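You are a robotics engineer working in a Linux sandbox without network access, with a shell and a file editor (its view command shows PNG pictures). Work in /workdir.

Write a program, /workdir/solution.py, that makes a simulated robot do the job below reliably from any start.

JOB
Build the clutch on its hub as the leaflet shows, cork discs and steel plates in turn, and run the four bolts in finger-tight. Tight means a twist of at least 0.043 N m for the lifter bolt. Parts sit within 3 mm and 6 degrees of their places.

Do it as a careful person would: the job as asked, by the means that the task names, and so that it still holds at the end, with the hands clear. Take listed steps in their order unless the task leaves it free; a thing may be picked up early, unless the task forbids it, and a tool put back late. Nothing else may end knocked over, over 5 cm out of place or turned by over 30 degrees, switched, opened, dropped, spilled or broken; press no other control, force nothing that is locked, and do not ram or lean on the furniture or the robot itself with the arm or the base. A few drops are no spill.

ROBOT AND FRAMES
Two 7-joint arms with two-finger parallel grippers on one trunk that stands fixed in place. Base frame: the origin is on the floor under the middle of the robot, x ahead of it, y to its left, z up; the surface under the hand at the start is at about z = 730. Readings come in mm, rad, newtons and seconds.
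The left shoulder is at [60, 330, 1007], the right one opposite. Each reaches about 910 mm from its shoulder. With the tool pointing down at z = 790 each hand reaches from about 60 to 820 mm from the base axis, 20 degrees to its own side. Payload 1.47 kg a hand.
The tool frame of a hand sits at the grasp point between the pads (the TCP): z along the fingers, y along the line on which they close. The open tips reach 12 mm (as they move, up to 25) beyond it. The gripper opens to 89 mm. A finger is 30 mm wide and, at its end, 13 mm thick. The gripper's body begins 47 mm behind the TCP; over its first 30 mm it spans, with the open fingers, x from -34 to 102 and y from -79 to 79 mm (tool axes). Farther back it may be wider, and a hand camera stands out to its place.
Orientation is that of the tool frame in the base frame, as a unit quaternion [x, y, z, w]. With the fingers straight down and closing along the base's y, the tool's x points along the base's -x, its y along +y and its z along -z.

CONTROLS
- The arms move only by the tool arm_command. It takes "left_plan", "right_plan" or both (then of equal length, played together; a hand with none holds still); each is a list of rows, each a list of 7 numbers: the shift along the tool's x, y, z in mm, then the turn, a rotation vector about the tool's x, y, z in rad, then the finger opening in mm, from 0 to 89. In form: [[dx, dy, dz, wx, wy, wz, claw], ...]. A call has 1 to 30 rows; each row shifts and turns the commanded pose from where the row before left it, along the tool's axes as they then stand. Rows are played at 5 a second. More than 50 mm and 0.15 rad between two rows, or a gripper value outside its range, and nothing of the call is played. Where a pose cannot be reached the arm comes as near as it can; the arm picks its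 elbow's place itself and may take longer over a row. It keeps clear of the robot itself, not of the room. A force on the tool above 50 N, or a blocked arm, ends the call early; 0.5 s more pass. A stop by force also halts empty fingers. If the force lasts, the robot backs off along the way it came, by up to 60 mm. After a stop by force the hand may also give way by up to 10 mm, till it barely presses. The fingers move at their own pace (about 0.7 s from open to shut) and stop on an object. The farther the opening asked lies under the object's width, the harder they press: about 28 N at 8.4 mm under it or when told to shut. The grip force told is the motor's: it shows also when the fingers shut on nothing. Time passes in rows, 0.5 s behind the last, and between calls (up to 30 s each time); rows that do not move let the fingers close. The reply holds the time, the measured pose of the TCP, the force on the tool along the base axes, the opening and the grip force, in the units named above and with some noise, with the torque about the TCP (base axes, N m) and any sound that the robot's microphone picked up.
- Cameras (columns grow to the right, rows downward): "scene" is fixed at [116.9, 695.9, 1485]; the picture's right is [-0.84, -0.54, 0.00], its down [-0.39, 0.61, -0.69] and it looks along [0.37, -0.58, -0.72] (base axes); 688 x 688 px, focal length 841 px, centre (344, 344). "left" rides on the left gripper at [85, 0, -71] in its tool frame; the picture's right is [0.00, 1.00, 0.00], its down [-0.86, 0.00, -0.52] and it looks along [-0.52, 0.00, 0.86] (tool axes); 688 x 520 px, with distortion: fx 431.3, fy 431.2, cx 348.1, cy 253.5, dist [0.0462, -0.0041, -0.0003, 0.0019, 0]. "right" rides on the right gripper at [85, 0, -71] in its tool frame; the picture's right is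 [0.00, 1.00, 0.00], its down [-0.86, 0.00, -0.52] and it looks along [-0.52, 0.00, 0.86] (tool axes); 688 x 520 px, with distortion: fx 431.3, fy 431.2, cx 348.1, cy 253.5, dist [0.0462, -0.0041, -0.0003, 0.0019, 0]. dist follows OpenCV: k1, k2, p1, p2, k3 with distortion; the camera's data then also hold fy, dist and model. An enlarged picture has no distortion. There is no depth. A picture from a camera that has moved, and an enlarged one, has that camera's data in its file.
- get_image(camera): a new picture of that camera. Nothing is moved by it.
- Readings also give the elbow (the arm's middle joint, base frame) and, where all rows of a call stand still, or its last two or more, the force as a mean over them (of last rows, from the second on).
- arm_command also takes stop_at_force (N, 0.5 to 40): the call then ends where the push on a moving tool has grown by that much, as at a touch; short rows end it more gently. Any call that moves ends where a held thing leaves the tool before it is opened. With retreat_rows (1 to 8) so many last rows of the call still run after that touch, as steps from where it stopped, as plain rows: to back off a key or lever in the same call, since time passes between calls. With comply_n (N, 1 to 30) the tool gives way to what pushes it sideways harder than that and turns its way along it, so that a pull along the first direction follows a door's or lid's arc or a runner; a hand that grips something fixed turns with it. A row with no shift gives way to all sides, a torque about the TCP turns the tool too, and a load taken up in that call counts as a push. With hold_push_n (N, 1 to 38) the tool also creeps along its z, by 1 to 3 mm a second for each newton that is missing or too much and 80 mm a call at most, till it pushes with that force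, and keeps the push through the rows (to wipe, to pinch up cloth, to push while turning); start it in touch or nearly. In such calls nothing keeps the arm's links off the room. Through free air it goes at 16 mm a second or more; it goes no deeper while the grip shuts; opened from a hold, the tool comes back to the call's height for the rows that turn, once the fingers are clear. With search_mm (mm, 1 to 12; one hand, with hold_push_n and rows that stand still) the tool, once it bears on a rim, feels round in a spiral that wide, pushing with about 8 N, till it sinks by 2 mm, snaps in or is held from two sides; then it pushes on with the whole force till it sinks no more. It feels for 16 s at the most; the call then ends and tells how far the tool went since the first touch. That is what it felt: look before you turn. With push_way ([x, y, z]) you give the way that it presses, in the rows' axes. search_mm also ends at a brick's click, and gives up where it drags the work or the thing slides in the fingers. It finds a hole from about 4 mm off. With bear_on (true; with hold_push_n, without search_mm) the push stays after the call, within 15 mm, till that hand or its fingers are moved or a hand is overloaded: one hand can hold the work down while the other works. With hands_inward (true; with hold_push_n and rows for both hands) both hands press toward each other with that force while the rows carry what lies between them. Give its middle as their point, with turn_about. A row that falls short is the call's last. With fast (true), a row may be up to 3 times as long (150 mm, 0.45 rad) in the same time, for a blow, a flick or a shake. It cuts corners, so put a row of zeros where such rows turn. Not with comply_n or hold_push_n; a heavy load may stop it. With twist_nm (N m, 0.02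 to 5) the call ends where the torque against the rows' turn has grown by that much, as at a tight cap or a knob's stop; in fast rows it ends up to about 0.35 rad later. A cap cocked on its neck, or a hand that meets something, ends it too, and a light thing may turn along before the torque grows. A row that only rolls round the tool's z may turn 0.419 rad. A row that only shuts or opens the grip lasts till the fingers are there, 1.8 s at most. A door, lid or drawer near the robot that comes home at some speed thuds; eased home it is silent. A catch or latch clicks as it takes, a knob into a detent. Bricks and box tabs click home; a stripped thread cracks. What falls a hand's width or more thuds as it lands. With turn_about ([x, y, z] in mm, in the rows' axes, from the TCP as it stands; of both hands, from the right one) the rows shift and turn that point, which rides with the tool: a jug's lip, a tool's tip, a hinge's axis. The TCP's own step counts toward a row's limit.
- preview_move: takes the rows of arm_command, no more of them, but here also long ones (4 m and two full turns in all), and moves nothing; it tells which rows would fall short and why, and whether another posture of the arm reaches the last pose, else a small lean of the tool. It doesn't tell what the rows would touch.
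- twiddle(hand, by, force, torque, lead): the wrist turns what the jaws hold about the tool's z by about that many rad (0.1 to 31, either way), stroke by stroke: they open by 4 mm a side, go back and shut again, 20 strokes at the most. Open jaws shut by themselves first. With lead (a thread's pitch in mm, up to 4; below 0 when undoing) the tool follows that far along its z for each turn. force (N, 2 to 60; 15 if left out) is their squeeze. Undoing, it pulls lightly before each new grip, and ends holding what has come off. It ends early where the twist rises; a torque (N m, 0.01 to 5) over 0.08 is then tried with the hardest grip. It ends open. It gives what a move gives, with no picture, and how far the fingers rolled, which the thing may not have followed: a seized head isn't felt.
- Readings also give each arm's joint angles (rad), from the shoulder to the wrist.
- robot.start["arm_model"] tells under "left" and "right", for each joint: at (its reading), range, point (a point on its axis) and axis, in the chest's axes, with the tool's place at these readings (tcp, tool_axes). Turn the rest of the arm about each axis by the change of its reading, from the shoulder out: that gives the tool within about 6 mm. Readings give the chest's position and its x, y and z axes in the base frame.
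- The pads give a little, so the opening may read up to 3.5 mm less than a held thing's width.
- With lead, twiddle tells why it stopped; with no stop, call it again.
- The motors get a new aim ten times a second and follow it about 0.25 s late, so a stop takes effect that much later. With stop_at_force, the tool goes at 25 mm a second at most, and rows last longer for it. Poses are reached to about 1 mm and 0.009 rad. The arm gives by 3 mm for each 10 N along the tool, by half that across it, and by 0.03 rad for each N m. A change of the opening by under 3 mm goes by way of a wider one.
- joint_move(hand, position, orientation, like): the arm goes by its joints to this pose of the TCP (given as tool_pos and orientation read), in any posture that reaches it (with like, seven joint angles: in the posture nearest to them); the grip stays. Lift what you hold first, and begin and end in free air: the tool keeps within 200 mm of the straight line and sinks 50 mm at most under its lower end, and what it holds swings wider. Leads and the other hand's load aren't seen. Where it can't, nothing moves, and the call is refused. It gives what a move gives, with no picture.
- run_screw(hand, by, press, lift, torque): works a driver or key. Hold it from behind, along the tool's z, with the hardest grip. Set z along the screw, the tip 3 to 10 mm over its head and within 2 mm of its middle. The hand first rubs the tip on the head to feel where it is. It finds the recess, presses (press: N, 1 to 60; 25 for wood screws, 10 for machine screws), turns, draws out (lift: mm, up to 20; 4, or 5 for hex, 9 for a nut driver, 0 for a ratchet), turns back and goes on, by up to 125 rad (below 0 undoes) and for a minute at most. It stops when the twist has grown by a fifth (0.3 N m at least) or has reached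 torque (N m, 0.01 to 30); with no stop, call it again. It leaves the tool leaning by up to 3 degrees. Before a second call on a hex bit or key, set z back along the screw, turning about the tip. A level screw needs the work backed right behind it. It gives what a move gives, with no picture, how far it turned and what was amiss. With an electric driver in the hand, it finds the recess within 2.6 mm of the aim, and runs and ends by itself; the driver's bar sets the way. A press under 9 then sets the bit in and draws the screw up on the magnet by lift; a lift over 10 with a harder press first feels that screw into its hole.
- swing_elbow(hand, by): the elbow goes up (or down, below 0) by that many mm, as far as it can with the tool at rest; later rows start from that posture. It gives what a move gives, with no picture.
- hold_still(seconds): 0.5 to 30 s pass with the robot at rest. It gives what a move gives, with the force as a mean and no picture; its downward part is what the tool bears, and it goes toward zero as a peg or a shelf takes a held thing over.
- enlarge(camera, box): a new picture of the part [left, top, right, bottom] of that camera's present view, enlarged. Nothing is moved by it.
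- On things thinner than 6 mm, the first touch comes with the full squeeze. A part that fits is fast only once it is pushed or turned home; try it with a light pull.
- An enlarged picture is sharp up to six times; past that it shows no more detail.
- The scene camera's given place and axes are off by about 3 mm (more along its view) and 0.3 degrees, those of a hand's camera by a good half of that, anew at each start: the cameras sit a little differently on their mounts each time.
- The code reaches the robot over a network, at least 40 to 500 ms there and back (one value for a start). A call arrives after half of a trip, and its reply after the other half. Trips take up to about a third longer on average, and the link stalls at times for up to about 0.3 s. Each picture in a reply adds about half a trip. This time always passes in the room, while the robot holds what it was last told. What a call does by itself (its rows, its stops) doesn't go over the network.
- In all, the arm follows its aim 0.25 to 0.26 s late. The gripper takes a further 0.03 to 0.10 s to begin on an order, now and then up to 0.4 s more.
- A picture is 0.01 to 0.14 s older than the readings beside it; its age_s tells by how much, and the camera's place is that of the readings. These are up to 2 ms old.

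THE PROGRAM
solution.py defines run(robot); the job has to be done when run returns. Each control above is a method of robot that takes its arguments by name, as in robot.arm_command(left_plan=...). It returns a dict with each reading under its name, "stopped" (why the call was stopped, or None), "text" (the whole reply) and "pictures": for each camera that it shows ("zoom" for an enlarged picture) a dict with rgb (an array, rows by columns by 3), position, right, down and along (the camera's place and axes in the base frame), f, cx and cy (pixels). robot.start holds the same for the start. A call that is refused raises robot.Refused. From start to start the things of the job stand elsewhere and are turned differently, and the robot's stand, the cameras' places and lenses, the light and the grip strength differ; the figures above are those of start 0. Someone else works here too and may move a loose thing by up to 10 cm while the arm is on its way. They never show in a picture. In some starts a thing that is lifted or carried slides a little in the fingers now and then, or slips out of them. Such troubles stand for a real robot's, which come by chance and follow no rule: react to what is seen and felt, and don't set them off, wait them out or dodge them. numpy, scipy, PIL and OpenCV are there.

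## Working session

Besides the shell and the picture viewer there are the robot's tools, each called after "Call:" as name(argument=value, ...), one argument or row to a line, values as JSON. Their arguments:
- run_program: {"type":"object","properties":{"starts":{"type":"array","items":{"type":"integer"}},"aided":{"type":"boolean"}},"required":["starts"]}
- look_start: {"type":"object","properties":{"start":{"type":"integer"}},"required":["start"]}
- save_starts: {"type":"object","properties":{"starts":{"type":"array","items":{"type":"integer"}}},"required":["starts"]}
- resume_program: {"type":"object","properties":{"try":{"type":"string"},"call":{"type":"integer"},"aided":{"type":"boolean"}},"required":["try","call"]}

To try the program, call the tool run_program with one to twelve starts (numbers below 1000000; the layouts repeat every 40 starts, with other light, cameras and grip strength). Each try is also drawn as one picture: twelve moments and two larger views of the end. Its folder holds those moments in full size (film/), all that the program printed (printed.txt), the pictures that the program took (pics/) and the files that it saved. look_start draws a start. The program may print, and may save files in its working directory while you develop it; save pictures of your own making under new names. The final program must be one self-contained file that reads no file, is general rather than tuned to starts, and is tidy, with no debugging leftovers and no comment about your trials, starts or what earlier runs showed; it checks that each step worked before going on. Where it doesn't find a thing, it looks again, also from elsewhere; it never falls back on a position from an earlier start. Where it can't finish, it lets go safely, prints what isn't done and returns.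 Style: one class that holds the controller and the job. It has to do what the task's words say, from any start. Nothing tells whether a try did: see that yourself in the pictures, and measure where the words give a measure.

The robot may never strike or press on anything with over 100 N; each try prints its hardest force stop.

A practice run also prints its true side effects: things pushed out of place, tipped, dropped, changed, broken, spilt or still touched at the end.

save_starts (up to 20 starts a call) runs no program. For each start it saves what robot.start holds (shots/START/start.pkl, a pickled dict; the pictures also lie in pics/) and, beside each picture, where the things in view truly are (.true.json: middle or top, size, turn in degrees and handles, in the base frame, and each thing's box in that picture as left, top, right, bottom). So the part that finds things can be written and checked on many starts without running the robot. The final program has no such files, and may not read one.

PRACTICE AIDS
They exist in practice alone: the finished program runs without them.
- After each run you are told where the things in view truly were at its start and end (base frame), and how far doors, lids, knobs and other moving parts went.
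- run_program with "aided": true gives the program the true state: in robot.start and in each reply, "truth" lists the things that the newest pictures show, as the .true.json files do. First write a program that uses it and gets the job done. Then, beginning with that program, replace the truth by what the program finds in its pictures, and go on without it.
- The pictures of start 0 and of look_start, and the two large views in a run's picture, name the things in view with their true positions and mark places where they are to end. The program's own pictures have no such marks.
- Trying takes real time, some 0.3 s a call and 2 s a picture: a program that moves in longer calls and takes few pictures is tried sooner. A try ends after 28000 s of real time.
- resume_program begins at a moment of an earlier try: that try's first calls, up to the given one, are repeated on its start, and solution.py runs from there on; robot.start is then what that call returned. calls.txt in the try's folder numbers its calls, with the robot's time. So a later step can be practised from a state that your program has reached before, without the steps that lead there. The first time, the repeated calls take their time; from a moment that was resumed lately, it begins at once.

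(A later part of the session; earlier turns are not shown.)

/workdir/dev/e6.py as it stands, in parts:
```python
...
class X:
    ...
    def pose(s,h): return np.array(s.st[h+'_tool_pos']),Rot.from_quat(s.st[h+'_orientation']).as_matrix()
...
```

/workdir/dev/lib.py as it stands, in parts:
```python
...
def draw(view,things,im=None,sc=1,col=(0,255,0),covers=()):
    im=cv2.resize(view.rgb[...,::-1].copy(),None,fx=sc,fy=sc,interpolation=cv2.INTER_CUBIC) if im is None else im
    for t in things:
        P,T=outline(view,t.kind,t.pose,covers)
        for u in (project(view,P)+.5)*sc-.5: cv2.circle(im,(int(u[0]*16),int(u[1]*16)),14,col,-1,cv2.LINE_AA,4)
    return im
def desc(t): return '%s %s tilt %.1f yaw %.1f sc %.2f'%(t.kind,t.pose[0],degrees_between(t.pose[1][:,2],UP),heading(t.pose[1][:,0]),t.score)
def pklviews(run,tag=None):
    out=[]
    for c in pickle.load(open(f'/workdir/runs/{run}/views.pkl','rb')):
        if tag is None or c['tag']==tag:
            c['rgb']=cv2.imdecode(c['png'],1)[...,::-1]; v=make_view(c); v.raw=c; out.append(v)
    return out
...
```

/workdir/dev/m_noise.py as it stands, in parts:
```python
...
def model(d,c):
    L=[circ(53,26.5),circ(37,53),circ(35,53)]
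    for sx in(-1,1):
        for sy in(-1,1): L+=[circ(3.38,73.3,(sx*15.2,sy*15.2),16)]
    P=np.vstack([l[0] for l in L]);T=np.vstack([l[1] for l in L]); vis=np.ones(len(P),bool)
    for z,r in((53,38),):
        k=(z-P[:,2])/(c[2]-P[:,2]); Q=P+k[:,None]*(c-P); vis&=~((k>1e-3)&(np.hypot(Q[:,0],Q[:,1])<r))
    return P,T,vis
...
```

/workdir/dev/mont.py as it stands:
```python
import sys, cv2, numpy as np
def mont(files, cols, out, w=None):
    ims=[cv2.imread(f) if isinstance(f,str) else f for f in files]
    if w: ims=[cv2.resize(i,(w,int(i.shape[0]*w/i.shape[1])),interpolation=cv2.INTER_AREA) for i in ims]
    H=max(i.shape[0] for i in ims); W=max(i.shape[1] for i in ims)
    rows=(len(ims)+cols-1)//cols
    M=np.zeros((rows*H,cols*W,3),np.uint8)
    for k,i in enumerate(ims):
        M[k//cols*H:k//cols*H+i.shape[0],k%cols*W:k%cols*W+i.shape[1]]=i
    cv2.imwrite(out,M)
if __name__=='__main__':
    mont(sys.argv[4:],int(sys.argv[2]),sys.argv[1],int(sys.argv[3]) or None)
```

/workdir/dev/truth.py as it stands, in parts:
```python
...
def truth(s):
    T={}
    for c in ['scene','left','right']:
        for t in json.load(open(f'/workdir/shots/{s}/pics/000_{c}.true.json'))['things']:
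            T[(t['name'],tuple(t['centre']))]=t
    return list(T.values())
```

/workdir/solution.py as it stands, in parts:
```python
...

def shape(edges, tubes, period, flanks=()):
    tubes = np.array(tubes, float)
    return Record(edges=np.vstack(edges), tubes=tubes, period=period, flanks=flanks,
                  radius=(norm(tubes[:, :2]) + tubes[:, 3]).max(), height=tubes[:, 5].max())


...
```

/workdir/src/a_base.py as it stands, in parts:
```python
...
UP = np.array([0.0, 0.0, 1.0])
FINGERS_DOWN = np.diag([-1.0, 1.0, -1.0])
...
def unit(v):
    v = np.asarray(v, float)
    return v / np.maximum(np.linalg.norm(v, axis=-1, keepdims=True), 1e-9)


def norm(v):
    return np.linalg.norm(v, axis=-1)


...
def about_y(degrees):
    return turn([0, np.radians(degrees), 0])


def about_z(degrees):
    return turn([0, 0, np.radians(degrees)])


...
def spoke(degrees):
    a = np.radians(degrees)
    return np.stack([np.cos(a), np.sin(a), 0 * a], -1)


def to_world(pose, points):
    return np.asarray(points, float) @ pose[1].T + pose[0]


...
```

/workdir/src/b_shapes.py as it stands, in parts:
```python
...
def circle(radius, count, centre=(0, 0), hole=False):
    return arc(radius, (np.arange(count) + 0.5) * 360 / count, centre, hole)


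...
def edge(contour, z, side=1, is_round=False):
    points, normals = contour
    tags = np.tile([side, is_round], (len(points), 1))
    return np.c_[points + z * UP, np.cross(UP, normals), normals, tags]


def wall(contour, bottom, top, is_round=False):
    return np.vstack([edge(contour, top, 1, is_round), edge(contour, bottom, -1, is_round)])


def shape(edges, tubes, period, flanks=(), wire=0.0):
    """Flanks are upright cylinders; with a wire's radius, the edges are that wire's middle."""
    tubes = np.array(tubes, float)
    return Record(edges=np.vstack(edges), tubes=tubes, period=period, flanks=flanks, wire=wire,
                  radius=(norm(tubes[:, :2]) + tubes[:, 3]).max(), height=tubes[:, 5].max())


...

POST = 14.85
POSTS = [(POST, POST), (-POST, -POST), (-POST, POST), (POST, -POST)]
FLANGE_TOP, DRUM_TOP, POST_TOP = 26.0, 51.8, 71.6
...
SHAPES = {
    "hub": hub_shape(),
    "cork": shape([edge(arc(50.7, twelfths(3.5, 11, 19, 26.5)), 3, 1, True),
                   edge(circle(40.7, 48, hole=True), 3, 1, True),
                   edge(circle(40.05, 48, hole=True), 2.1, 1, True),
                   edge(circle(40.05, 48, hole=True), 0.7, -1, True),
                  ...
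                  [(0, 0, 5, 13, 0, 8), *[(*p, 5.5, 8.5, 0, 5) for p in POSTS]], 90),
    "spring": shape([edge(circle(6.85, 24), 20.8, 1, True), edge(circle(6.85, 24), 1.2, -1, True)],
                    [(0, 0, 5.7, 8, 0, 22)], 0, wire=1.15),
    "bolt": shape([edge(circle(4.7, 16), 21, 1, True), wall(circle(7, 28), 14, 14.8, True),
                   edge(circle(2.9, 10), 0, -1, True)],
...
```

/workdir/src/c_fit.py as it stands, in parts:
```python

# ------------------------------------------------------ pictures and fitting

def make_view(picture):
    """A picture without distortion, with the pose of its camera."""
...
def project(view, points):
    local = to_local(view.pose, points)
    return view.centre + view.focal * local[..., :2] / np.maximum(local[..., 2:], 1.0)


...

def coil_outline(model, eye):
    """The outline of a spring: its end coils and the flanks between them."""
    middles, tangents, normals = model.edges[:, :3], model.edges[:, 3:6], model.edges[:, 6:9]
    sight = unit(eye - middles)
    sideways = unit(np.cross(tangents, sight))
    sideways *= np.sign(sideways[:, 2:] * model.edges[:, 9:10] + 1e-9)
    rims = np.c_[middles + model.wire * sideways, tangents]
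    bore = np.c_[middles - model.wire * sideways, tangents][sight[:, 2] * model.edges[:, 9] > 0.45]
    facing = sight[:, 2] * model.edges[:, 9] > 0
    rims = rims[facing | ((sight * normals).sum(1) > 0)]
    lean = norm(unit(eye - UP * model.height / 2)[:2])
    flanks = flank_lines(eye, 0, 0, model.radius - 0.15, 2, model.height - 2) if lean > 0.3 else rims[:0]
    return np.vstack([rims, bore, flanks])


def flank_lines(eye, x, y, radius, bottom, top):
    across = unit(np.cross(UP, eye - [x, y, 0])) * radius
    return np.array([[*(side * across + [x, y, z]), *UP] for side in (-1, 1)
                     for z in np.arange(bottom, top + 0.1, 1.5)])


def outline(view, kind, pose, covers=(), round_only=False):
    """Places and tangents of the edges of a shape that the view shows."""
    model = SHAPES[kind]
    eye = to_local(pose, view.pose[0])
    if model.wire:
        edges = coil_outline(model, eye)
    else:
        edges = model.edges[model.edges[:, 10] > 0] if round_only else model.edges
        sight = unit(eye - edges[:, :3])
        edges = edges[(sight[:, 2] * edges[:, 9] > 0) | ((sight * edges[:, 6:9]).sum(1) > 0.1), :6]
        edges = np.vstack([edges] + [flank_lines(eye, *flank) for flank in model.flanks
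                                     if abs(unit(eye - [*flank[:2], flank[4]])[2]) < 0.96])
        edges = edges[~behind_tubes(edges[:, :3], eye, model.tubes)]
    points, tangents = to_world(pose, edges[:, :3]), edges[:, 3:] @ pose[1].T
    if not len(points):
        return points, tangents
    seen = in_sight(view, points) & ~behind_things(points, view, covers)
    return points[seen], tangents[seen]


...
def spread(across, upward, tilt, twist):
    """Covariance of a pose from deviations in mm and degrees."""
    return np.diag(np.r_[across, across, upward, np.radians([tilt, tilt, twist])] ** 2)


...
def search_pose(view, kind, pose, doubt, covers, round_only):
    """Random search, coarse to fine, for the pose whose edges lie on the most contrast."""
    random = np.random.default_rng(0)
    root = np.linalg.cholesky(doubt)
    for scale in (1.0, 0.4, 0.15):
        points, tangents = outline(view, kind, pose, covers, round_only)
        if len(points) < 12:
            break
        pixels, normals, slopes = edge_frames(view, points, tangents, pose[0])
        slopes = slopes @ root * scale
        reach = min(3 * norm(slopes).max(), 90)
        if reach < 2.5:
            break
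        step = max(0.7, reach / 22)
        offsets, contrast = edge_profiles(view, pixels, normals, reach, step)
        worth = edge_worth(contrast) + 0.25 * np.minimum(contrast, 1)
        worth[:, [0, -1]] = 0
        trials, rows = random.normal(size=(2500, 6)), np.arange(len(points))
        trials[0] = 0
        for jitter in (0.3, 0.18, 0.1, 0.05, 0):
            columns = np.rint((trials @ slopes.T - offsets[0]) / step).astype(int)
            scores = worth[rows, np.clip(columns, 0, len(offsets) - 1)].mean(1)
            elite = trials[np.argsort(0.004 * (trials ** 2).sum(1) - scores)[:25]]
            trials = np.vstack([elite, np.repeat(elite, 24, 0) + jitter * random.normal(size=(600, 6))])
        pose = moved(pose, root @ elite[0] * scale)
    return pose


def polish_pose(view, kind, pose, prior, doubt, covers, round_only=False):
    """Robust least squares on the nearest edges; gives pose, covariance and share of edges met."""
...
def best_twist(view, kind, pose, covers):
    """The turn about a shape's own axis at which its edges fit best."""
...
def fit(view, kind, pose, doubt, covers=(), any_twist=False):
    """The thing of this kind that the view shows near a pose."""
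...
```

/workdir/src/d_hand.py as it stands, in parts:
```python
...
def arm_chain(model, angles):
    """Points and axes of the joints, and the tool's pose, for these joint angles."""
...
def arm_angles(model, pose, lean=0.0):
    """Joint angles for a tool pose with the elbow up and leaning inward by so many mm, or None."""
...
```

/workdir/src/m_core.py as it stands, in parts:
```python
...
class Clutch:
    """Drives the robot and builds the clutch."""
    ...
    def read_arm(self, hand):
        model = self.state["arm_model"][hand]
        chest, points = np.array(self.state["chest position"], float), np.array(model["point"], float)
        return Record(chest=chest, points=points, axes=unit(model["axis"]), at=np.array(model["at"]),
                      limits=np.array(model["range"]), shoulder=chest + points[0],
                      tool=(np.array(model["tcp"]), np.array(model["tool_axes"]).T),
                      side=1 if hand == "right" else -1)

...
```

```bash
cd /workdir && python3 - <<'EOF'
s=open('src/c_fit.py').read()
s=s.replace('''        trials, rows = random.normal(size=(2500, 6)), np.arange(len(points))
        trials[0] = 0
''','''        grid = np.mgrid[-3:3:41j, -3:3:41j].reshape(2, -1).T @ np.linalg.svd(slopes, False)[2][:2]
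        trials, rows = np.vstack([grid, random.normal(size=(2000, 6))]), np.arange(len(points))
''')
s=s.replace("reach = min(3 * norm(slopes).max(), 90)","reach = min(3 * norm(slopes).max(), 120)")
old=s[s.index('def coil_outline('):s.index('def flank_lines')]
new='''def spring_envelope(eye):
    """The outline of a spring at any twist: its end coils and the flanks between them."""
    ends = SHAPES["spring"].edges
    sight, sideways = unit(eye - ends[:, :3]), unit(np.cross(ends[:, 3:6], eye - ends[:, :3]))
    sideways *= WIRE * np.sign(sideways[:, 2:] * ends[:, 9:10] + 1e-9)
    facing = sight[:, 2] * ends[:, 9]
    rims = np.c_[ends[:, :3] + sideways, ends[:, 3:6]][(facing > 0) | ((sight * ends[:, 6:9]).sum(1) > 0)]
    bore = np.c_[ends[:, :3] - sideways, ends[:, 3:6]][facing > 0.45]
    flanks = flank_lines(eye, 0, 0, 7.85, 2, 20) if norm(unit(eye - 11 * UP)[:2]) > 0.3 else rims[:0]
    return np.vstack([rims, bore, flanks])


def spring_coils(eye):
    """Both sides of a spring's wire, where no other coil hides them."""
    middles, tangents = COIL[2::4], np.gradient(COIL, axis=0)[2::4]
    sideways = WIRE * unit(np.cross(tangents, eye - middles))
    points = np.vstack([middles + sideways, middles - sideways])
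    sight = unit(eye - points)
    ahead = sight @ COIL.T - (sight * points).sum(1)[:, None]
    apart = (COIL ** 2).sum(1) - 2 * points @ COIL.T + (points ** 2).sum(1)[:, None] - ahead ** 2
    hidden = ((apart < (0.95 * WIRE) ** 2) & (ahead > 0)).any(1)
    return np.c_[points, np.tile(unit(tangents), (2, 1))][~hidden]


'''
s=s.replace(old,new)
s=s.replace('''    if model.wire:
        edges = coil_outline(model, eye)
''','''    if kind == "spring":
        edges = spring_envelope(eye) if round_only else spring_coils(eye)
''')
open('src/c_fit.py','w').write(s)
s=open('src/b_shapes.py').read()
s=s.replace('''def shape(edges, tubes, period, flanks=(), wire=0.0):
    """Flanks are upright cylinders; with a wire's radius, the edges are that wire's middle."""
''','''def shape(edges, tubes, period, flanks=()):
''').replace("flanks=flanks, wire=wire,","flanks=flanks,")
s=s.replace('''    "spring": shape([edge(circle(6.85, 24), 20.8, 1, True), edge(circle(6.85, 24), 1.2, -1, True)],
                    [(0, 0, 5.7, 8, 0, 22)], 0, wire=1.15),''','''    "spring": shape([wall(circle(6.85, 24), 1.8, 20.2, True)], [(0, 0, 5.7, 8, 0, 22)], 360),''')
s=s.replace("edge(circle(4.7, 16), 21, 1, True), wall(circle(7, 28), 14, 14.8, True)","edge(circle(4.65, 16), 21, 1, True), wall(circle(6.93, 28), 14, 14.8, True)")
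s=s.replace('''POST = 14.85
''','''def coil(turns=6.0, end=1.0, rise=2.0, radius=6.85, low=1.1):
    """The middle of a spring's wire; the coils at its ends lie closer."""
    along = np.linspace(0, turns, int(turns * 64))
    heights = np.interp(along, [0, end, turns - end, turns], [low, low + rise, 22 - low - rise, 22 - low])
    return radius * spoke(360 * along) + heights[:, None] * UP


COIL, WIRE = coil(), 1.1
POST = 14.85
''')
open('src/b_shapes.py','w').write(s)
EOF
cd dev && cat > t8.py <<'EOF'
from lib import *
import lib
V=pklviews('013_start0','spring'); P=(np.array([618.5,56.8,734.7]),np.eye(3))
E=[polish_pose(v,'spring',search_pose(v,'spring',P,spread(2,2,.5,1),(),True),P,spread(2,2,.5,1),(),True)[0] for v in V]
idx=[2,4,6,7,8,9,12]
def score(par,hand=1,drawit=False):
    C=coil(*par[:5]); C[:,1]*=hand; lib.COIL=C; lib.WIRE=par[5]
    S=[];F=[]
    for i in idx:
        p=best_twist(V[i],'spring',E[i],()); p,_,s=polish_pose(V[i],'spring',p,p,spread(1,1,2,20),()); p,_,s=polish_pose(V[i],'spring',p,p,spread(1,1,2,20),()); S.append(s); F.append(Record(kind='spring',pose=p,score=s))
    if drawit: mont([draw(V[i],[f])[40:460,160:520] for i,f in zip(idx,F)],4,'/workdir/view/a.png',480); print([desc(f) for f in F])
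    return np.mean(S)
if __name__=='__main__':
    R=[]
    for hand in (1,-1):
        for turns in (5,5.5,6,6.5):
            for end,rise in ((1,1),(1,2.2),(.5,.3),(.75,1),(1,(19.8/turns))):
                R.append((score((turns,end,rise,6.85,1.1,1.1),hand),hand,turns,end,rise))
    for r in sorted(R)[::-1][:6]: print(np.round(r,3))
    b=max(R); score((*b[2:],6.85,1.1,1.1),b[1],True)
EOF
time python3 t8.py
```

```text
[0.79 1.   5.5  1.   2.2 ]
[0.78 1.   5.5  0.5  0.3 ]
[0.77 1.   5.5  0.75 1.  ]
[0.76 1.   6.   1.   1.  ]
[0.75 1.   6.   0.75 1.  ]
[0.74 1.   5.   1.   3.96]
['spring [617.87  56.83 732.5 ] tilt 0.3 yaw -153.2 sc 0.86', 'spring [616.94  55.39 732.56] tilt 0.3 yaw -122.7 sc 0.81', 'spring [618.71  54.86 731.95] tilt 0.2 yaw 151.7 sc 0.80', 'spring [617.37  56.3  732.64] tilt 1.2 yaw 68.3 sc 0.74', 'spring [618.2   56.36 731.54] tilt 0.5 yaw 171.5 sc 0.80', 'spring [618.    55.75 730.81] tilt 1.3 yaw 121.1 sc 0.70', 'spring [619.89  56.2  733.92] tilt 0.5 yaw 170.4 sc 0.81']
real	0m12.198s
user	0m12.971s
sys	0m0.212s
```

View /workdir/view/a.png

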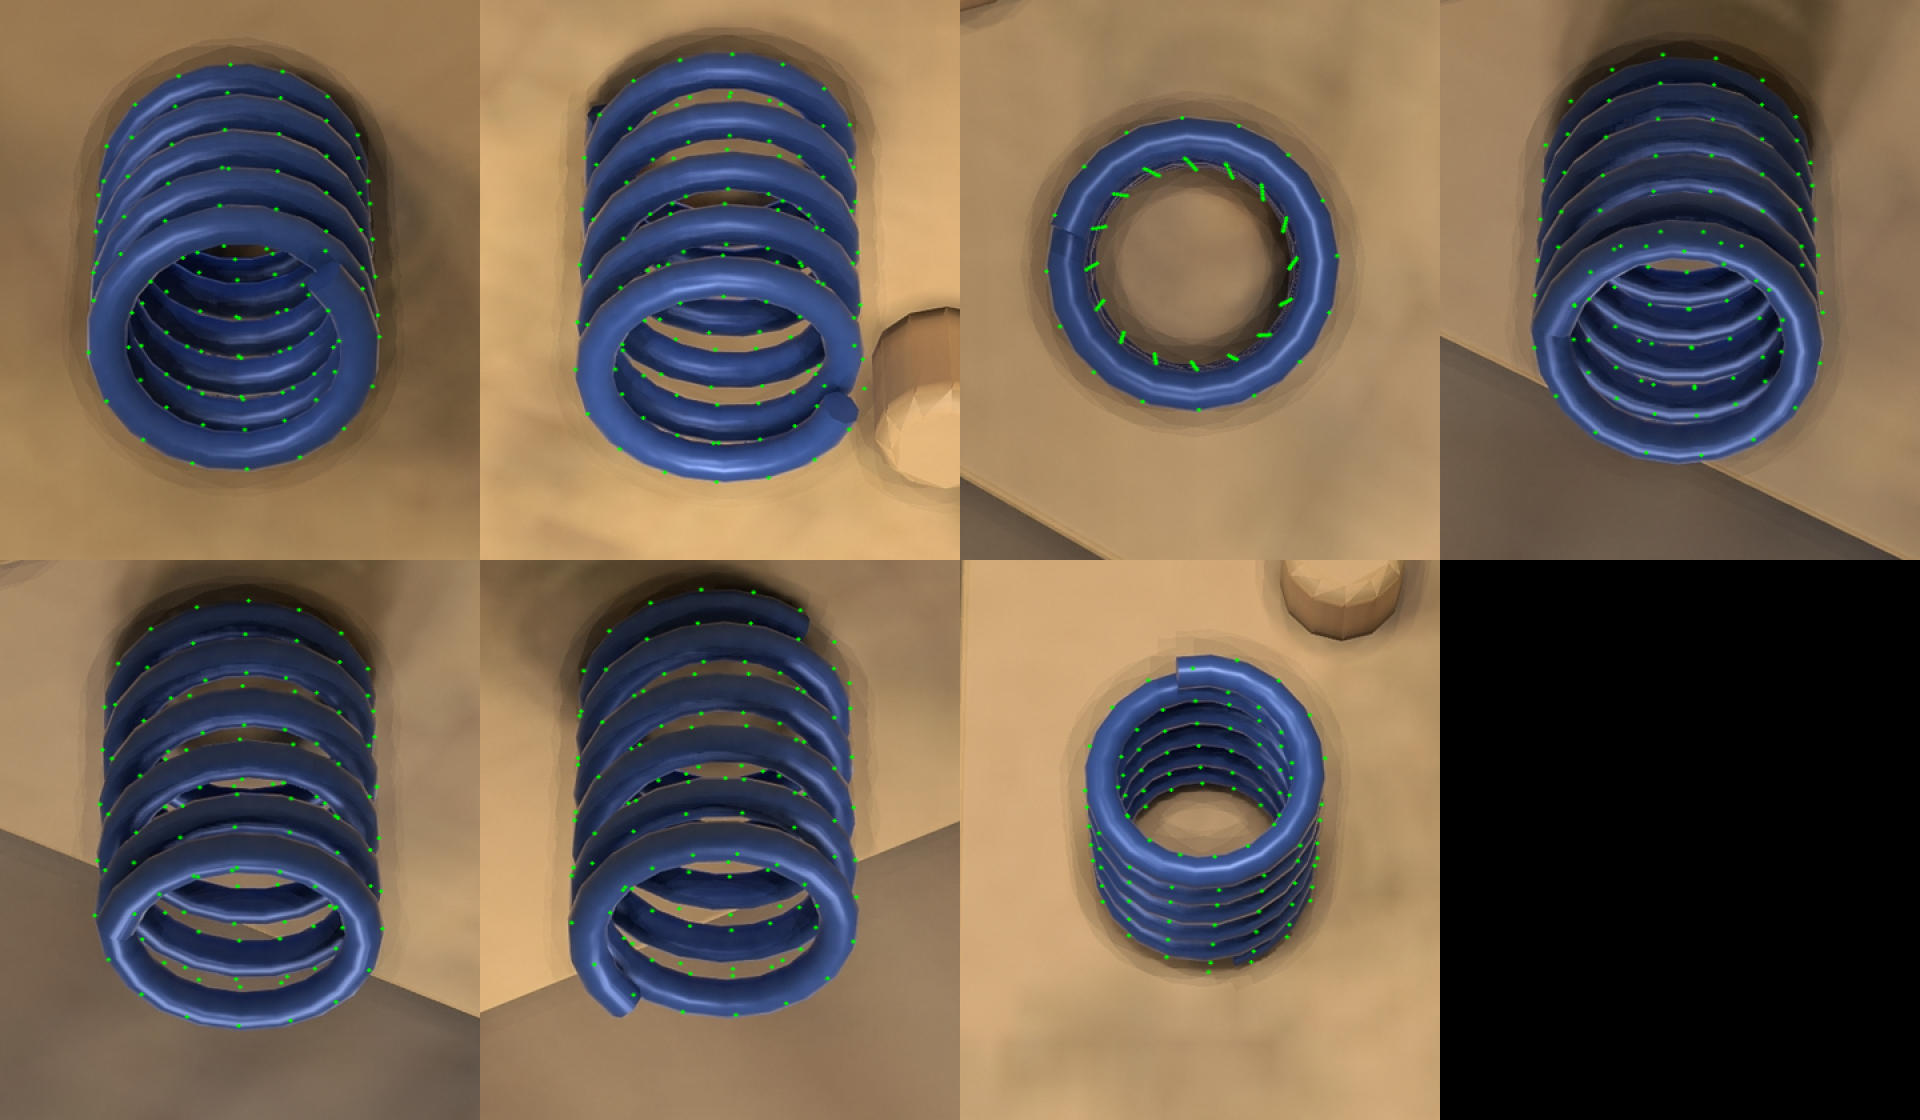

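```bash
cd /workdir/dev && cat >> t8.py <<'EOF'
def score2(x,drawit=False):
    tw,turns,end,rise,rad,low,wire=x
    lib.COIL=coil(turns,end,rise,rad,low); lib.WIRE=wire; S=[];F=[]
    for i in range(len(V)):
        p=(E[i][0],about_z(tw))
        for _ in range(2): p,_,s=polish_pose(V[i],'spring',p,p,spread(2,3,1,.5),())
        S.append(s); F.append(Record(kind='spring',pose=p,score=s))
    if drawit: mont([draw(V[i],[F[i]])[40:460,160:520] for i in idx],4,'/workdir/view/a.png',480); print(*[desc(f) for f in F],sep='\n')
    return np.mean(S)
EOF
python3 - <<'EOF'
import sys; sys.path.insert(0,'/workdir/dev')
from t8 import *
R=[(score2((tw,5.5,1,rise,6.85,1.1,1.1)),tw,rise) for tw in range(-180,180,30) for rise in (2.2,3,3.6)]
print(np.round(sorted(R)[::-1][:5],3)); b=max(R); x=np.array([b[1],5.5,1,b[2],6.85,1.1,1.1]); st=np.array([8,.0,.2,.3,.06,.2,.05]); s=score2(x)
for it in range(4):
    for k in range(7):
        if st[k]==0: continue
        for d in (1,-1):
            while 1:
                y=x.copy(); y[k]+=d*st[k]; t=score2(y)
                if t>s: x,s=y,t
                else: break
    st*=.6; print(x,s)
score2(x,True)
EOF
```

```text
[[   0.77 -180.      2.2 ]
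 [   0.76 -150.      2.2 ]
 [   0.74 -180.      3.  ]
 [   0.74  150.      2.2 ]
 [   0.74 -150.      3.  ]]
[-172.      5.5     1.      2.2     6.85    1.1     1.05] 0.7717905002537362
[-172.      5.5     0.88    2.02    6.78    1.1     1.05] 0.7932606821485106
[-163.36    5.5     0.88    2.02    6.8     1.03    1.05] 0.7983593467387766
[-163.36    5.5     0.88    2.02    6.79    1.07    1.05] 0.7987736301334551
spring [619.19  56.82 734.06] tilt 0.4 yaw -163.4 sc 0.84
spring [619.35  57.41 733.08] tilt 0.2 yaw -163.4 sc 0.88
spring [618.36  57.58 733.8 ] tilt 0.1 yaw -163.4 sc 0.89
spring [617.59  58.22 733.37] tilt 0.1 yaw -163.4 sc 0.89
spring [616.21  56.66 733.57] tilt 0.2 yaw -163.4 sc 0.88
spring [616.41  57.05 733.46] tilt 0.2 yaw -163.4 sc 0.85
spring [618.72  54.89 733.13] tilt 0.2 yaw -163.4 sc 0.82
spring [617.09  56.62 731.44] tilt 0.3 yaw -163.4 sc 0.68
spring [618.9   55.14 733.26] tilt 0.2 yaw -163.4 sc 0.85
spring [617.39  55.02 731.06] tilt 0.3 yaw -163.4 sc 0.64
spring [618.02  56.53 731.14] tilt 1.0 yaw -163.4 sc 0.67
spring [619.    56.97 732.65] tilt 0.2 yaw -163.4 sc 0.63
spring [619.79  56.26 734.37] tilt 0.3 yaw -163.4 sc 0.86
```

```bash
cd /workdir && sed -i 's/^def coil(turns=6.0, end=1.0, rise=2.0, radius=6.85, low=1.1):/def coil(turns=5.5, end=0.9, rise=2.05, radius=6.8, low=1.08):/; s/^COIL, WIRE = coil(), 1.1/COIL, WIRE = coil(), 1.06/' src/b_shapes.py && cat dev/truth.py && ls shots/0 shots/0/pics && python3 - <<'EOF'
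import json,glob,numpy as np
d=json.load(open(glob.glob('/workdir/shots/0/pics/*scene*.true.json')[0])); print(str(d)[:900])
EOF
cd dev; python3 - <<'EOF'
from lib import *
m=pickle.load(open('/workdir/runs/007_start0/arm.pkl','rb'))
c=Clutch.__new__(Clutch); c.state={'arm_model':m,'chest position':[1,0.2,1007.4]}
a=c.read_arm('right'); q=arm_angles(a,(np.array([560,-330,760.]),about_z(180)@about_y(30)@FINGERS_DOWN)); P,W,T=arm_chain(a,q); print(q,P,W,a.limits,sep='\n')
t=time.time()
for i in range(20): arm_angles(a,(np.array([560,-330,760.]),about_z(180+i*5)@about_y(30)@FINGERS_DOWN))
print((time.time()-t)/20)
EOF
```

```text
import json
def truth(s):
    T={}
    for c in ['scene','left','right']:
        for t in json.load(open(f'/workdir/shots/{s}/pics/000_{c}.true.json'))['things']:
            T[(t['name'],tuple(t['centre']))]=t
    return list(T.values())
shots/0:
pics
start.pkl

shots/0/pics:
000_left.json
000_left.png
000_left.true.json
000_right.json
000_right.png
000_right.true.json
000_scene.json
000_scene.png
000_scene.true.json
{'time_s': 0.0, 'things': [{'name': 'cork clutch disc', 'centre': [474.0, 383.0, 744.0], 'size': [114.0, 114.0, 3.0], 'yaw': 106.0, 'tilt': 0, 'foot_top_z': [743.0, 746.0], 'box': [160, 479, 274, 578]}, {'name': 'steel clutch plate', 'centre': [481.0, -411.0, 741.0], 'size': [102.0, 102.0, 2.0], 'yaw': -176.0, 'tilt': 12, 'foot_top_z': [729.0, 753.0], 'box': [499, 142, 564, 170]}, {'name': 'cork clutch disc', 'centre': [396.0, 196.0, 744.0], 'size': [114.0, 114.0, 3.0], 'yaw': 178.0, 'tilt': 0, 'foot_top_z': [743.0, 746.0], 'box': [327, 396, 431, 479]}, {'name': 'steel clutch plate', 'centre': [370.0, -107.0, 738.0], 'size': [102.0, 102.0, 2.0], 'yaw': -40.0, 'tilt': 2, 'foot_top_z': [735.0, 740.0], 'box': [478, 268, 554, 321]}, {'name':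 'cork clutch disc', 'centre': [597.0, 355.0, 741.0], 'size': [114.0, 114.0, 3.0], 'yaw': -44.0, 'tilt': 9, 'foot_top_z': [726.0, 755.0], 'box': [93, 418
[-0.    0.41 -0.    2.53 -0.   -0.32  0.  ]
[[  61.   -329.8  1007.4 ]
 [  61.   -329.8  1007.4 ]
 [ 177.43 -329.84 1276.32]
 [ 225.58 -329.85 1255.38]
 [ 370.65 -329.96  935.66]
 [ 370.65 -329.96  935.66]
 [ 485.02 -329.98  889.69]]
[[ 0.    0.    1.  ]
 [ 0.    1.    0.  ]
 [ 0.4  -0.    0.92]
 [ 0.    1.   -0.  ]
 [ 0.2  -0.   -0.98]
 [-0.    1.   -0.  ]
 [ 0.5   0.   -0.87]]
[[-3.05  3.05]
 [-2.02  2.06]
 [-3.05  3.05]
 [-0.05  3.16]
 [-3.05  3.05]
 [-1.66  3.11]
 [-3.05  3.05]]
0.0019027471542358398
```

```bash
cd /workdir/dev; python3 - <<'EOF'
from lib import *
from truth import truth
ims=[]
for s in range(40):
    T=truth(s)
    for t in T:
        if ('spring' in t['name'] or 'bolt' in t['name']) and (t['centre'][2]>=748 or (t['tilt']>45 and t['centre'][2]>=745)):
            print(s,t['name'],t['centre'],t['tilt'])
    for t in json.load(open(f'/workdir/shots/{s}/pics/000_scene.true.json'))['things']:
        if ('spring' in t['name'] or 'bolt' in t['name']) and (t['centre'][2]>=748):
            im=cv2.imread(f'/workdir/shots/{s}/pics/000_scene.png'); im=cv2.copyMakeBorder(im,60,60,60,60,0); b=t['box']; x,y=(b[0]+b[2])//2+60,(b[1]+b[3])//2+60
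            im=cv2.resize(im[y-55:y+55,x-55:x+55],None,fx=3,fy=3,interpolation=cv2.INTER_CUBIC); cv2.putText(im,str(s),(5,25),0,1,(0,255,255),2); ims.append(im)
mont(ims,5,'/workdir/view/a.png')
EOF
```

```text
1 blue coil spring [510.0, 15.0, 749.0] 0Traceback (most recent call last):
  File "<stdin>", line 11, in <module>
KeyError: 'box'
```

View /workdir/view/a.png

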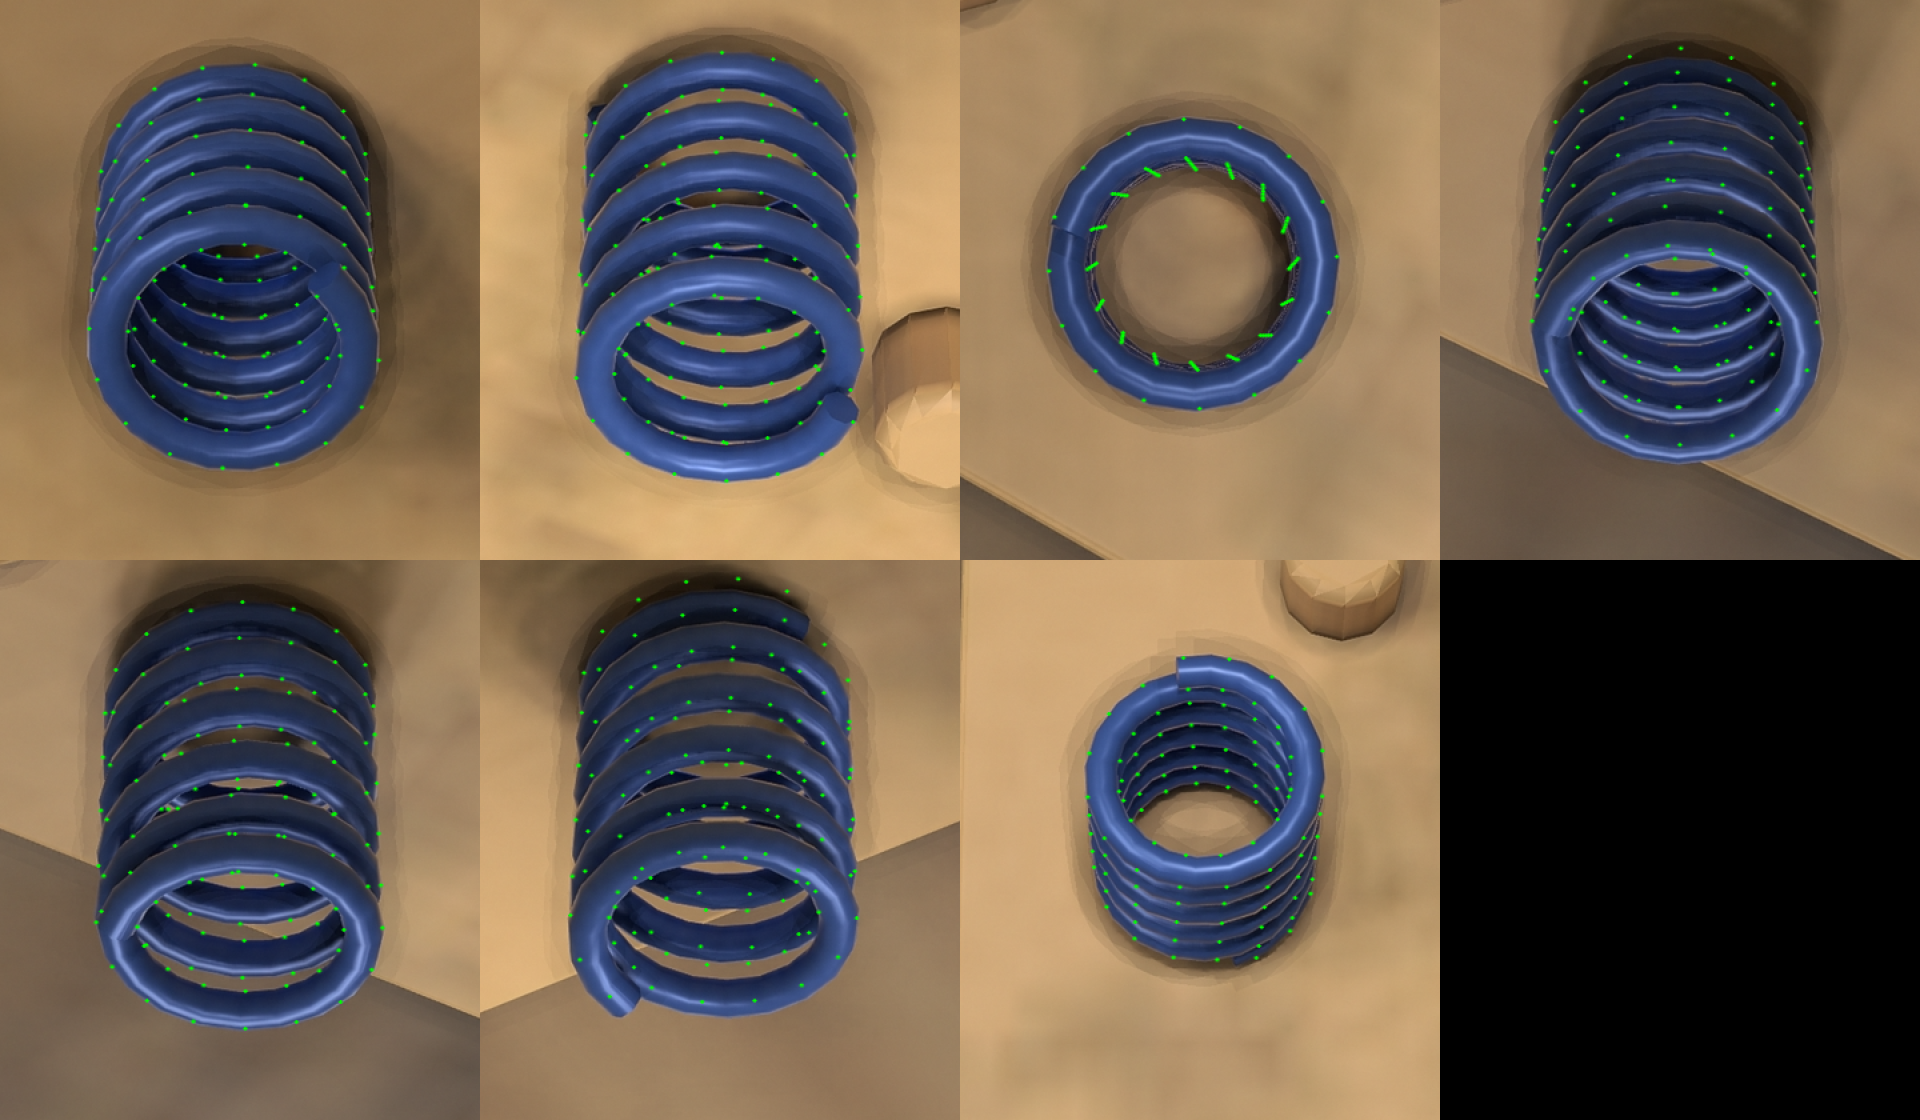

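```bash
cd /workdir/dev; python3 - <<'EOF'
from lib import *
from truth import truth
ims=[]
for s in range(40):
    T=truth(s); S=pickle.load(open(f'/workdir/shots/{s}/start.pkl','rb')); v=make_view(S['pictures']['scene'])
    for t in T:
        if ('spring' in t['name'] or 'bolt' in t['name']) and (t['centre'][2]>=748 or (t['tilt']>45 and t['centre'][2]>=745)):
            print(s,t['name'],t['centre'],t['tilt'],end='; ')
            im=cv2.copyMakeBorder(v.rgb[...,::-1].copy(),60,60,60,60,0); x,y=(project(v,t['centre'])+60).astype(int)
            im=cv2.resize(im[y-55:y+55,x-55:x+55],None,fx=3,fy=3,interpolation=cv2.INTER_CUBIC); cv2.putText(im,str(s),(5,25),0,1,(0,255,255),2); ims.append(im)
mont(ims,5,'/workdir/view/a.png')
EOF
```

```text
1 blue coil spring [510.0, 15.0, 749.0] 0; 6 lifter bolt [506.0, -85.0, 749.0] 0; 7 blue coil spring [500.0, -28.0, 749.0] 0; 9 blue coil spring [447.0, 11.0, 749.0] 0; 9 blue coil spring [408.0, 14.0, 749.0] 0; 9 lifter bolt [376.0, -30.0, 749.0] 0; 10 blue coil spring [335.0, -86.0, 749.0] 0; 10 blue coil spring [393.0, -37.0, 749.0] 0; 11 blue coil spring [382.0, -38.0, 749.0] 0; 12 lifter bolt [508.0, -135.0, 749.0] 0; 13 blue coil spring [417.0, -160.0, 749.0] 0; 13 lifter bolt [489.0, -160.0, 749.0] 0; 14 blue coil spring [387.0, -84.0, 749.0] 0; 16 blue coil spring [286.0, -11.0, 749.0] 0; 17 blue coil spring [375.0, -33.0, 749.0] 0; 20 lifter bolt [367.0, -177.0, 749.0] 0; 21 blue coil spring [496.0, -44.0, 749.0] 0; 23 lifter bolt [395.0, -86.0, 749.0] 0; 24 blue coil spring [397.0, -64.0, 749.0] 0; 24 lifter bolt [489.0, 23.0, 749.0] 0; 27 blue coil spring [584.0, -132.0, 749.0] 0; 28 lifter bolt [487.0, -23.0, 749.0] 0; 31 blue coil spring [393.0, -192.0, 749.0] 0; 31 blue coil spring [471.0, -93.0, 749.0] 0; 31 blue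 coil spring [399.0, -98.0, 749.0] 0; 32 lifter bolt [587.0, -73.0, 749.0] 0; 33 lifter bolt [323.0, -64.0, 749.0] 0; 34 blue coil spring [401.0, -58.0, 749.0] 0; 37 lifter bolt [289.0, 40.0, 749.0] 0; 38 lifter bolt [286.0, -38.0, 749.0] 0; 39 lifter bolt [384.0, -33.0, 749.0] 0; 
```

View /workdir/view/a.png

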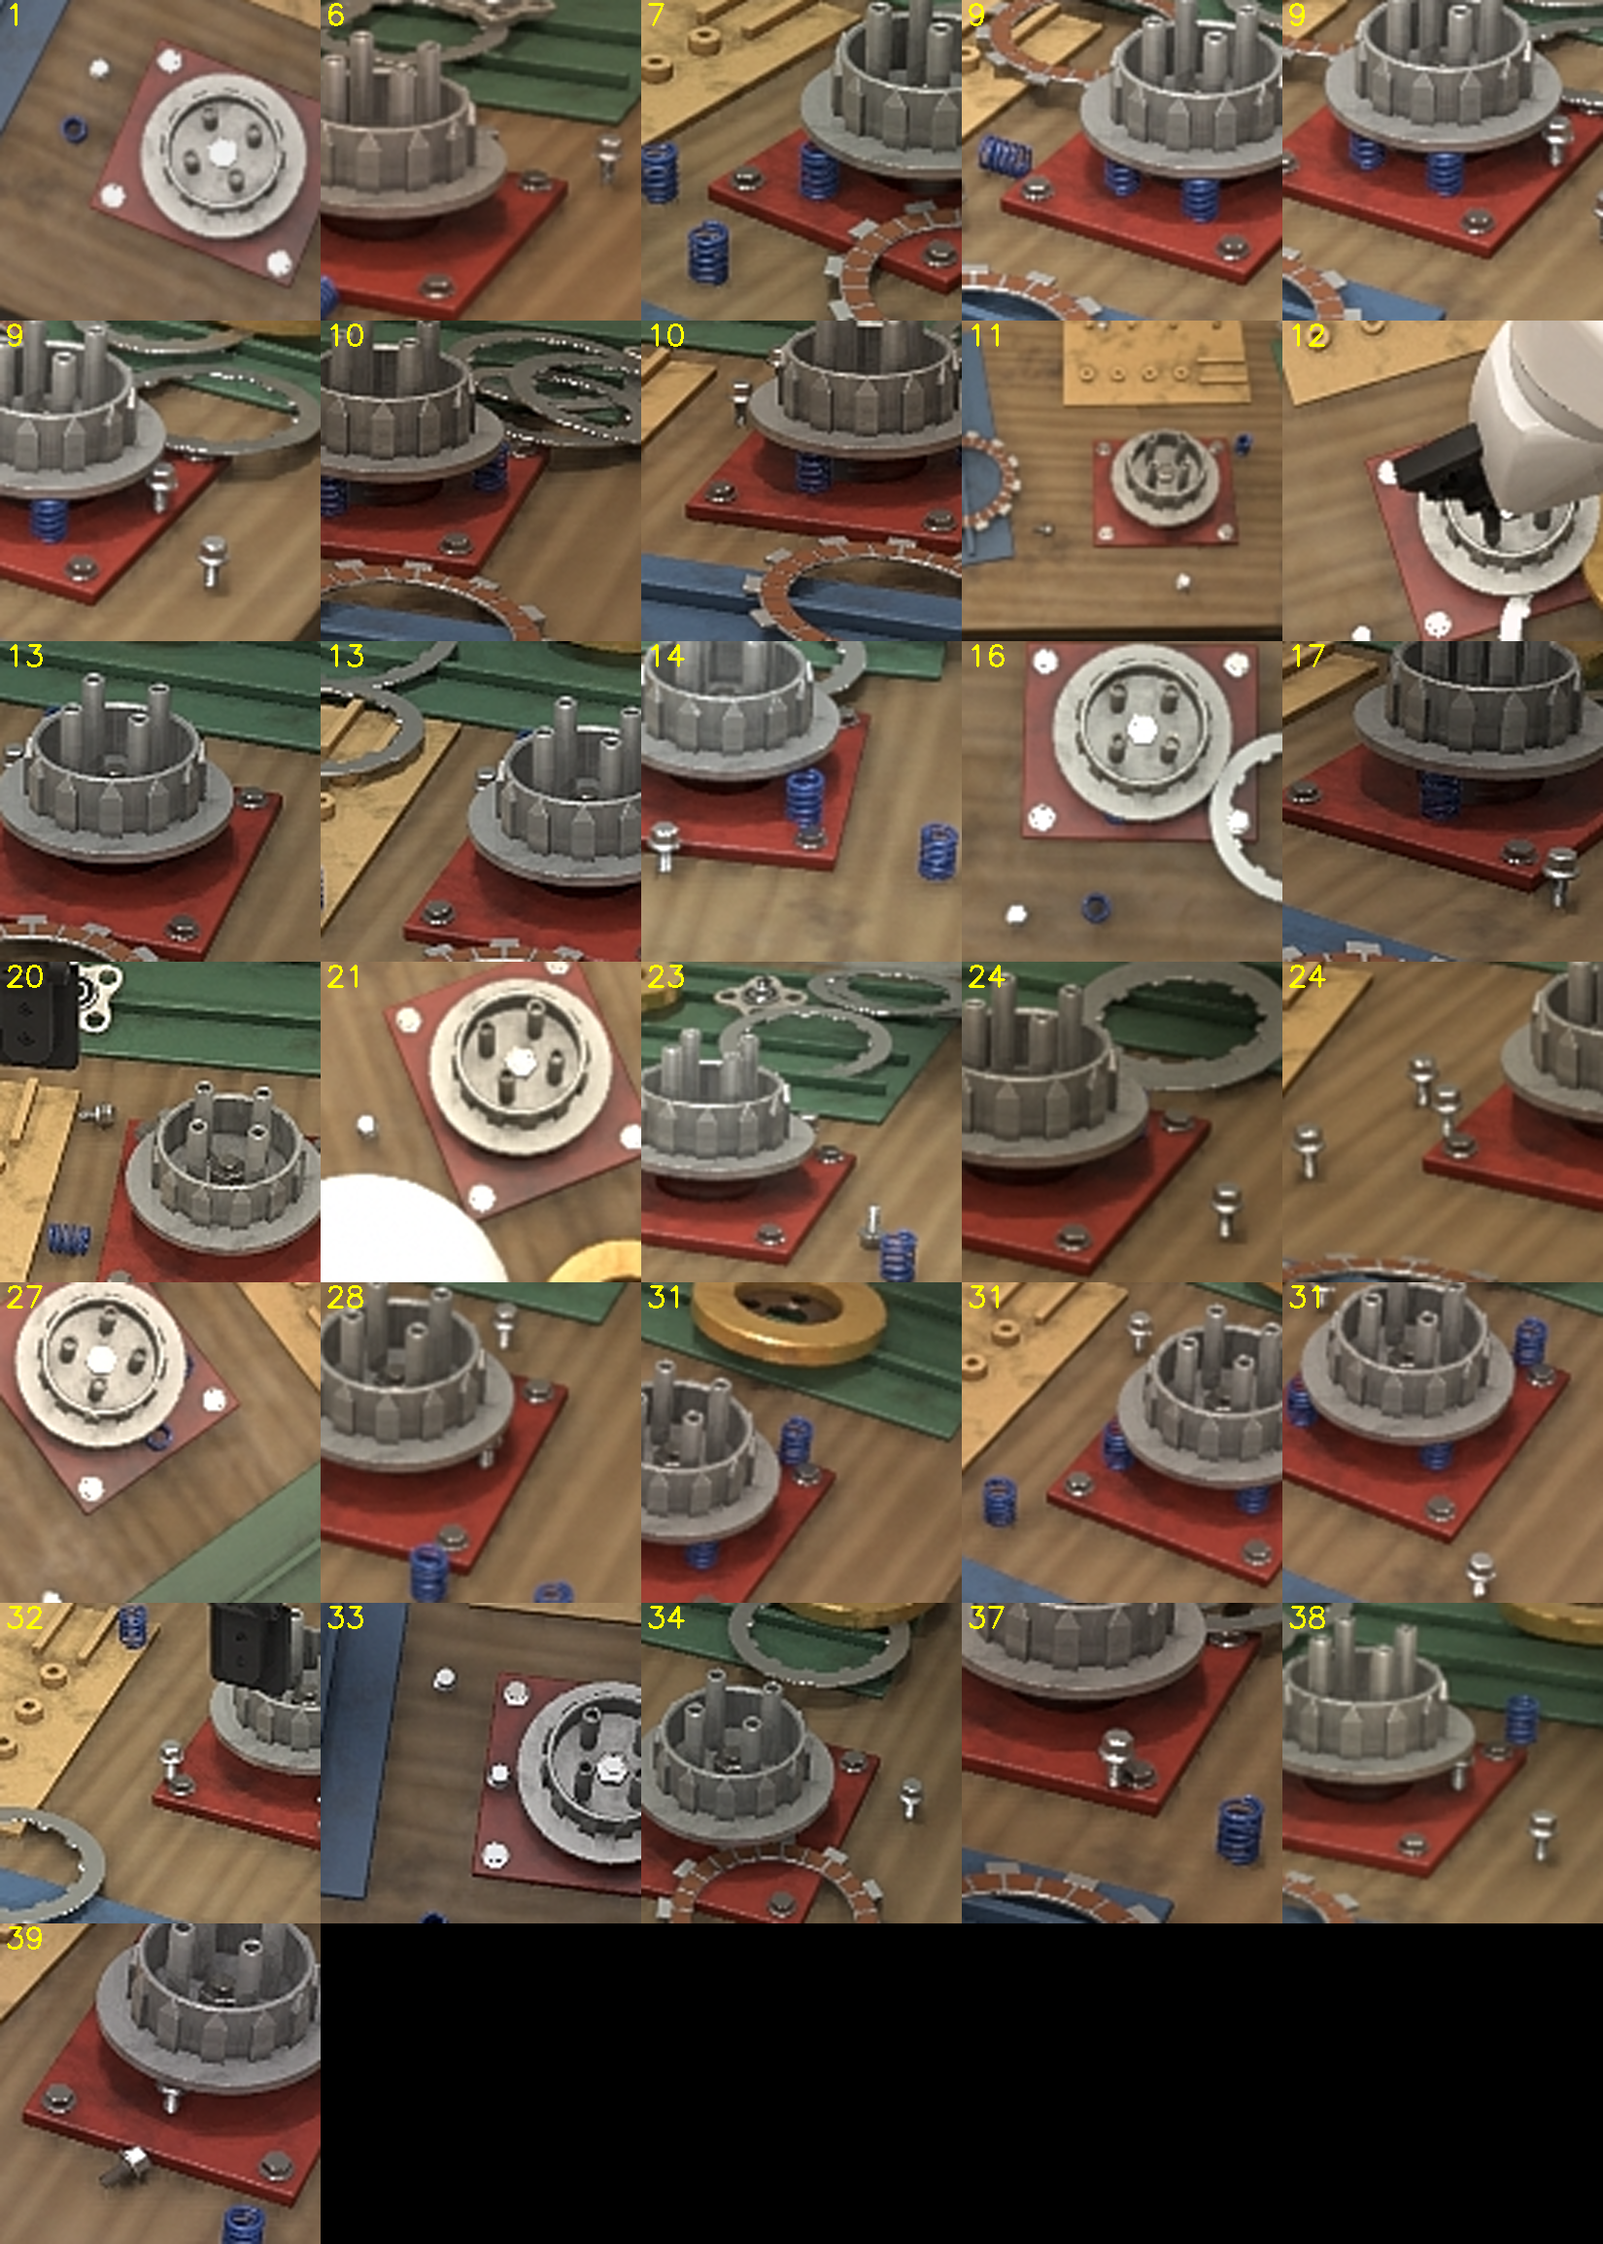

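```bash
cd /workdir/dev; python3 - <<'EOF'
from lib import *
V=pklviews('013_start0','hub'); ims=[]
P=(np.array([430,-26,738.]),np.eye(3))
el=[np.degrees(np.arcsin(unit(v.pose[0]-P[0]-UP*20)[2])) for v in V]; print(np.round(el))
for i in np.argsort(el)[:4]:
    v=V[i]; t=fit(v,'hub',P,spread(3,3,.5,1)); im=draw(v,[t],sc=1.4)
    for r,z,col in ((25,0,(0,255,255)),(30,0,(255,255,0)),(40,0,(255,0,255))):
        for u in project(v,to_world(t.pose,spoke(np.arange(0,360,10.))*r+UP*z))*1.4: cv2.circle(im,(int(u[0]),int(u[1])),1,col,-1)
    ims.append(im); print(desc(t))
mont(ims,2,'/workdir/view/a.png')
EOF
```

```text
[90. 62. 62. 49. 49. 89. 62. 49. 48. 70. 49. 73.]
hub [428.92 -27.51 735.34] tilt 0.4 yaw -0.1 sc 0.73
hub [431.43 -27.14 736.55] tilt 0.5 yaw -0.0 sc 0.75
hub [428.65 -24.27 736.01] tilt 0.3 yaw 0.1 sc 0.68
hub [429.78 -25.81 735.85] tilt 0.4 yaw -0.1 sc 0.66
```

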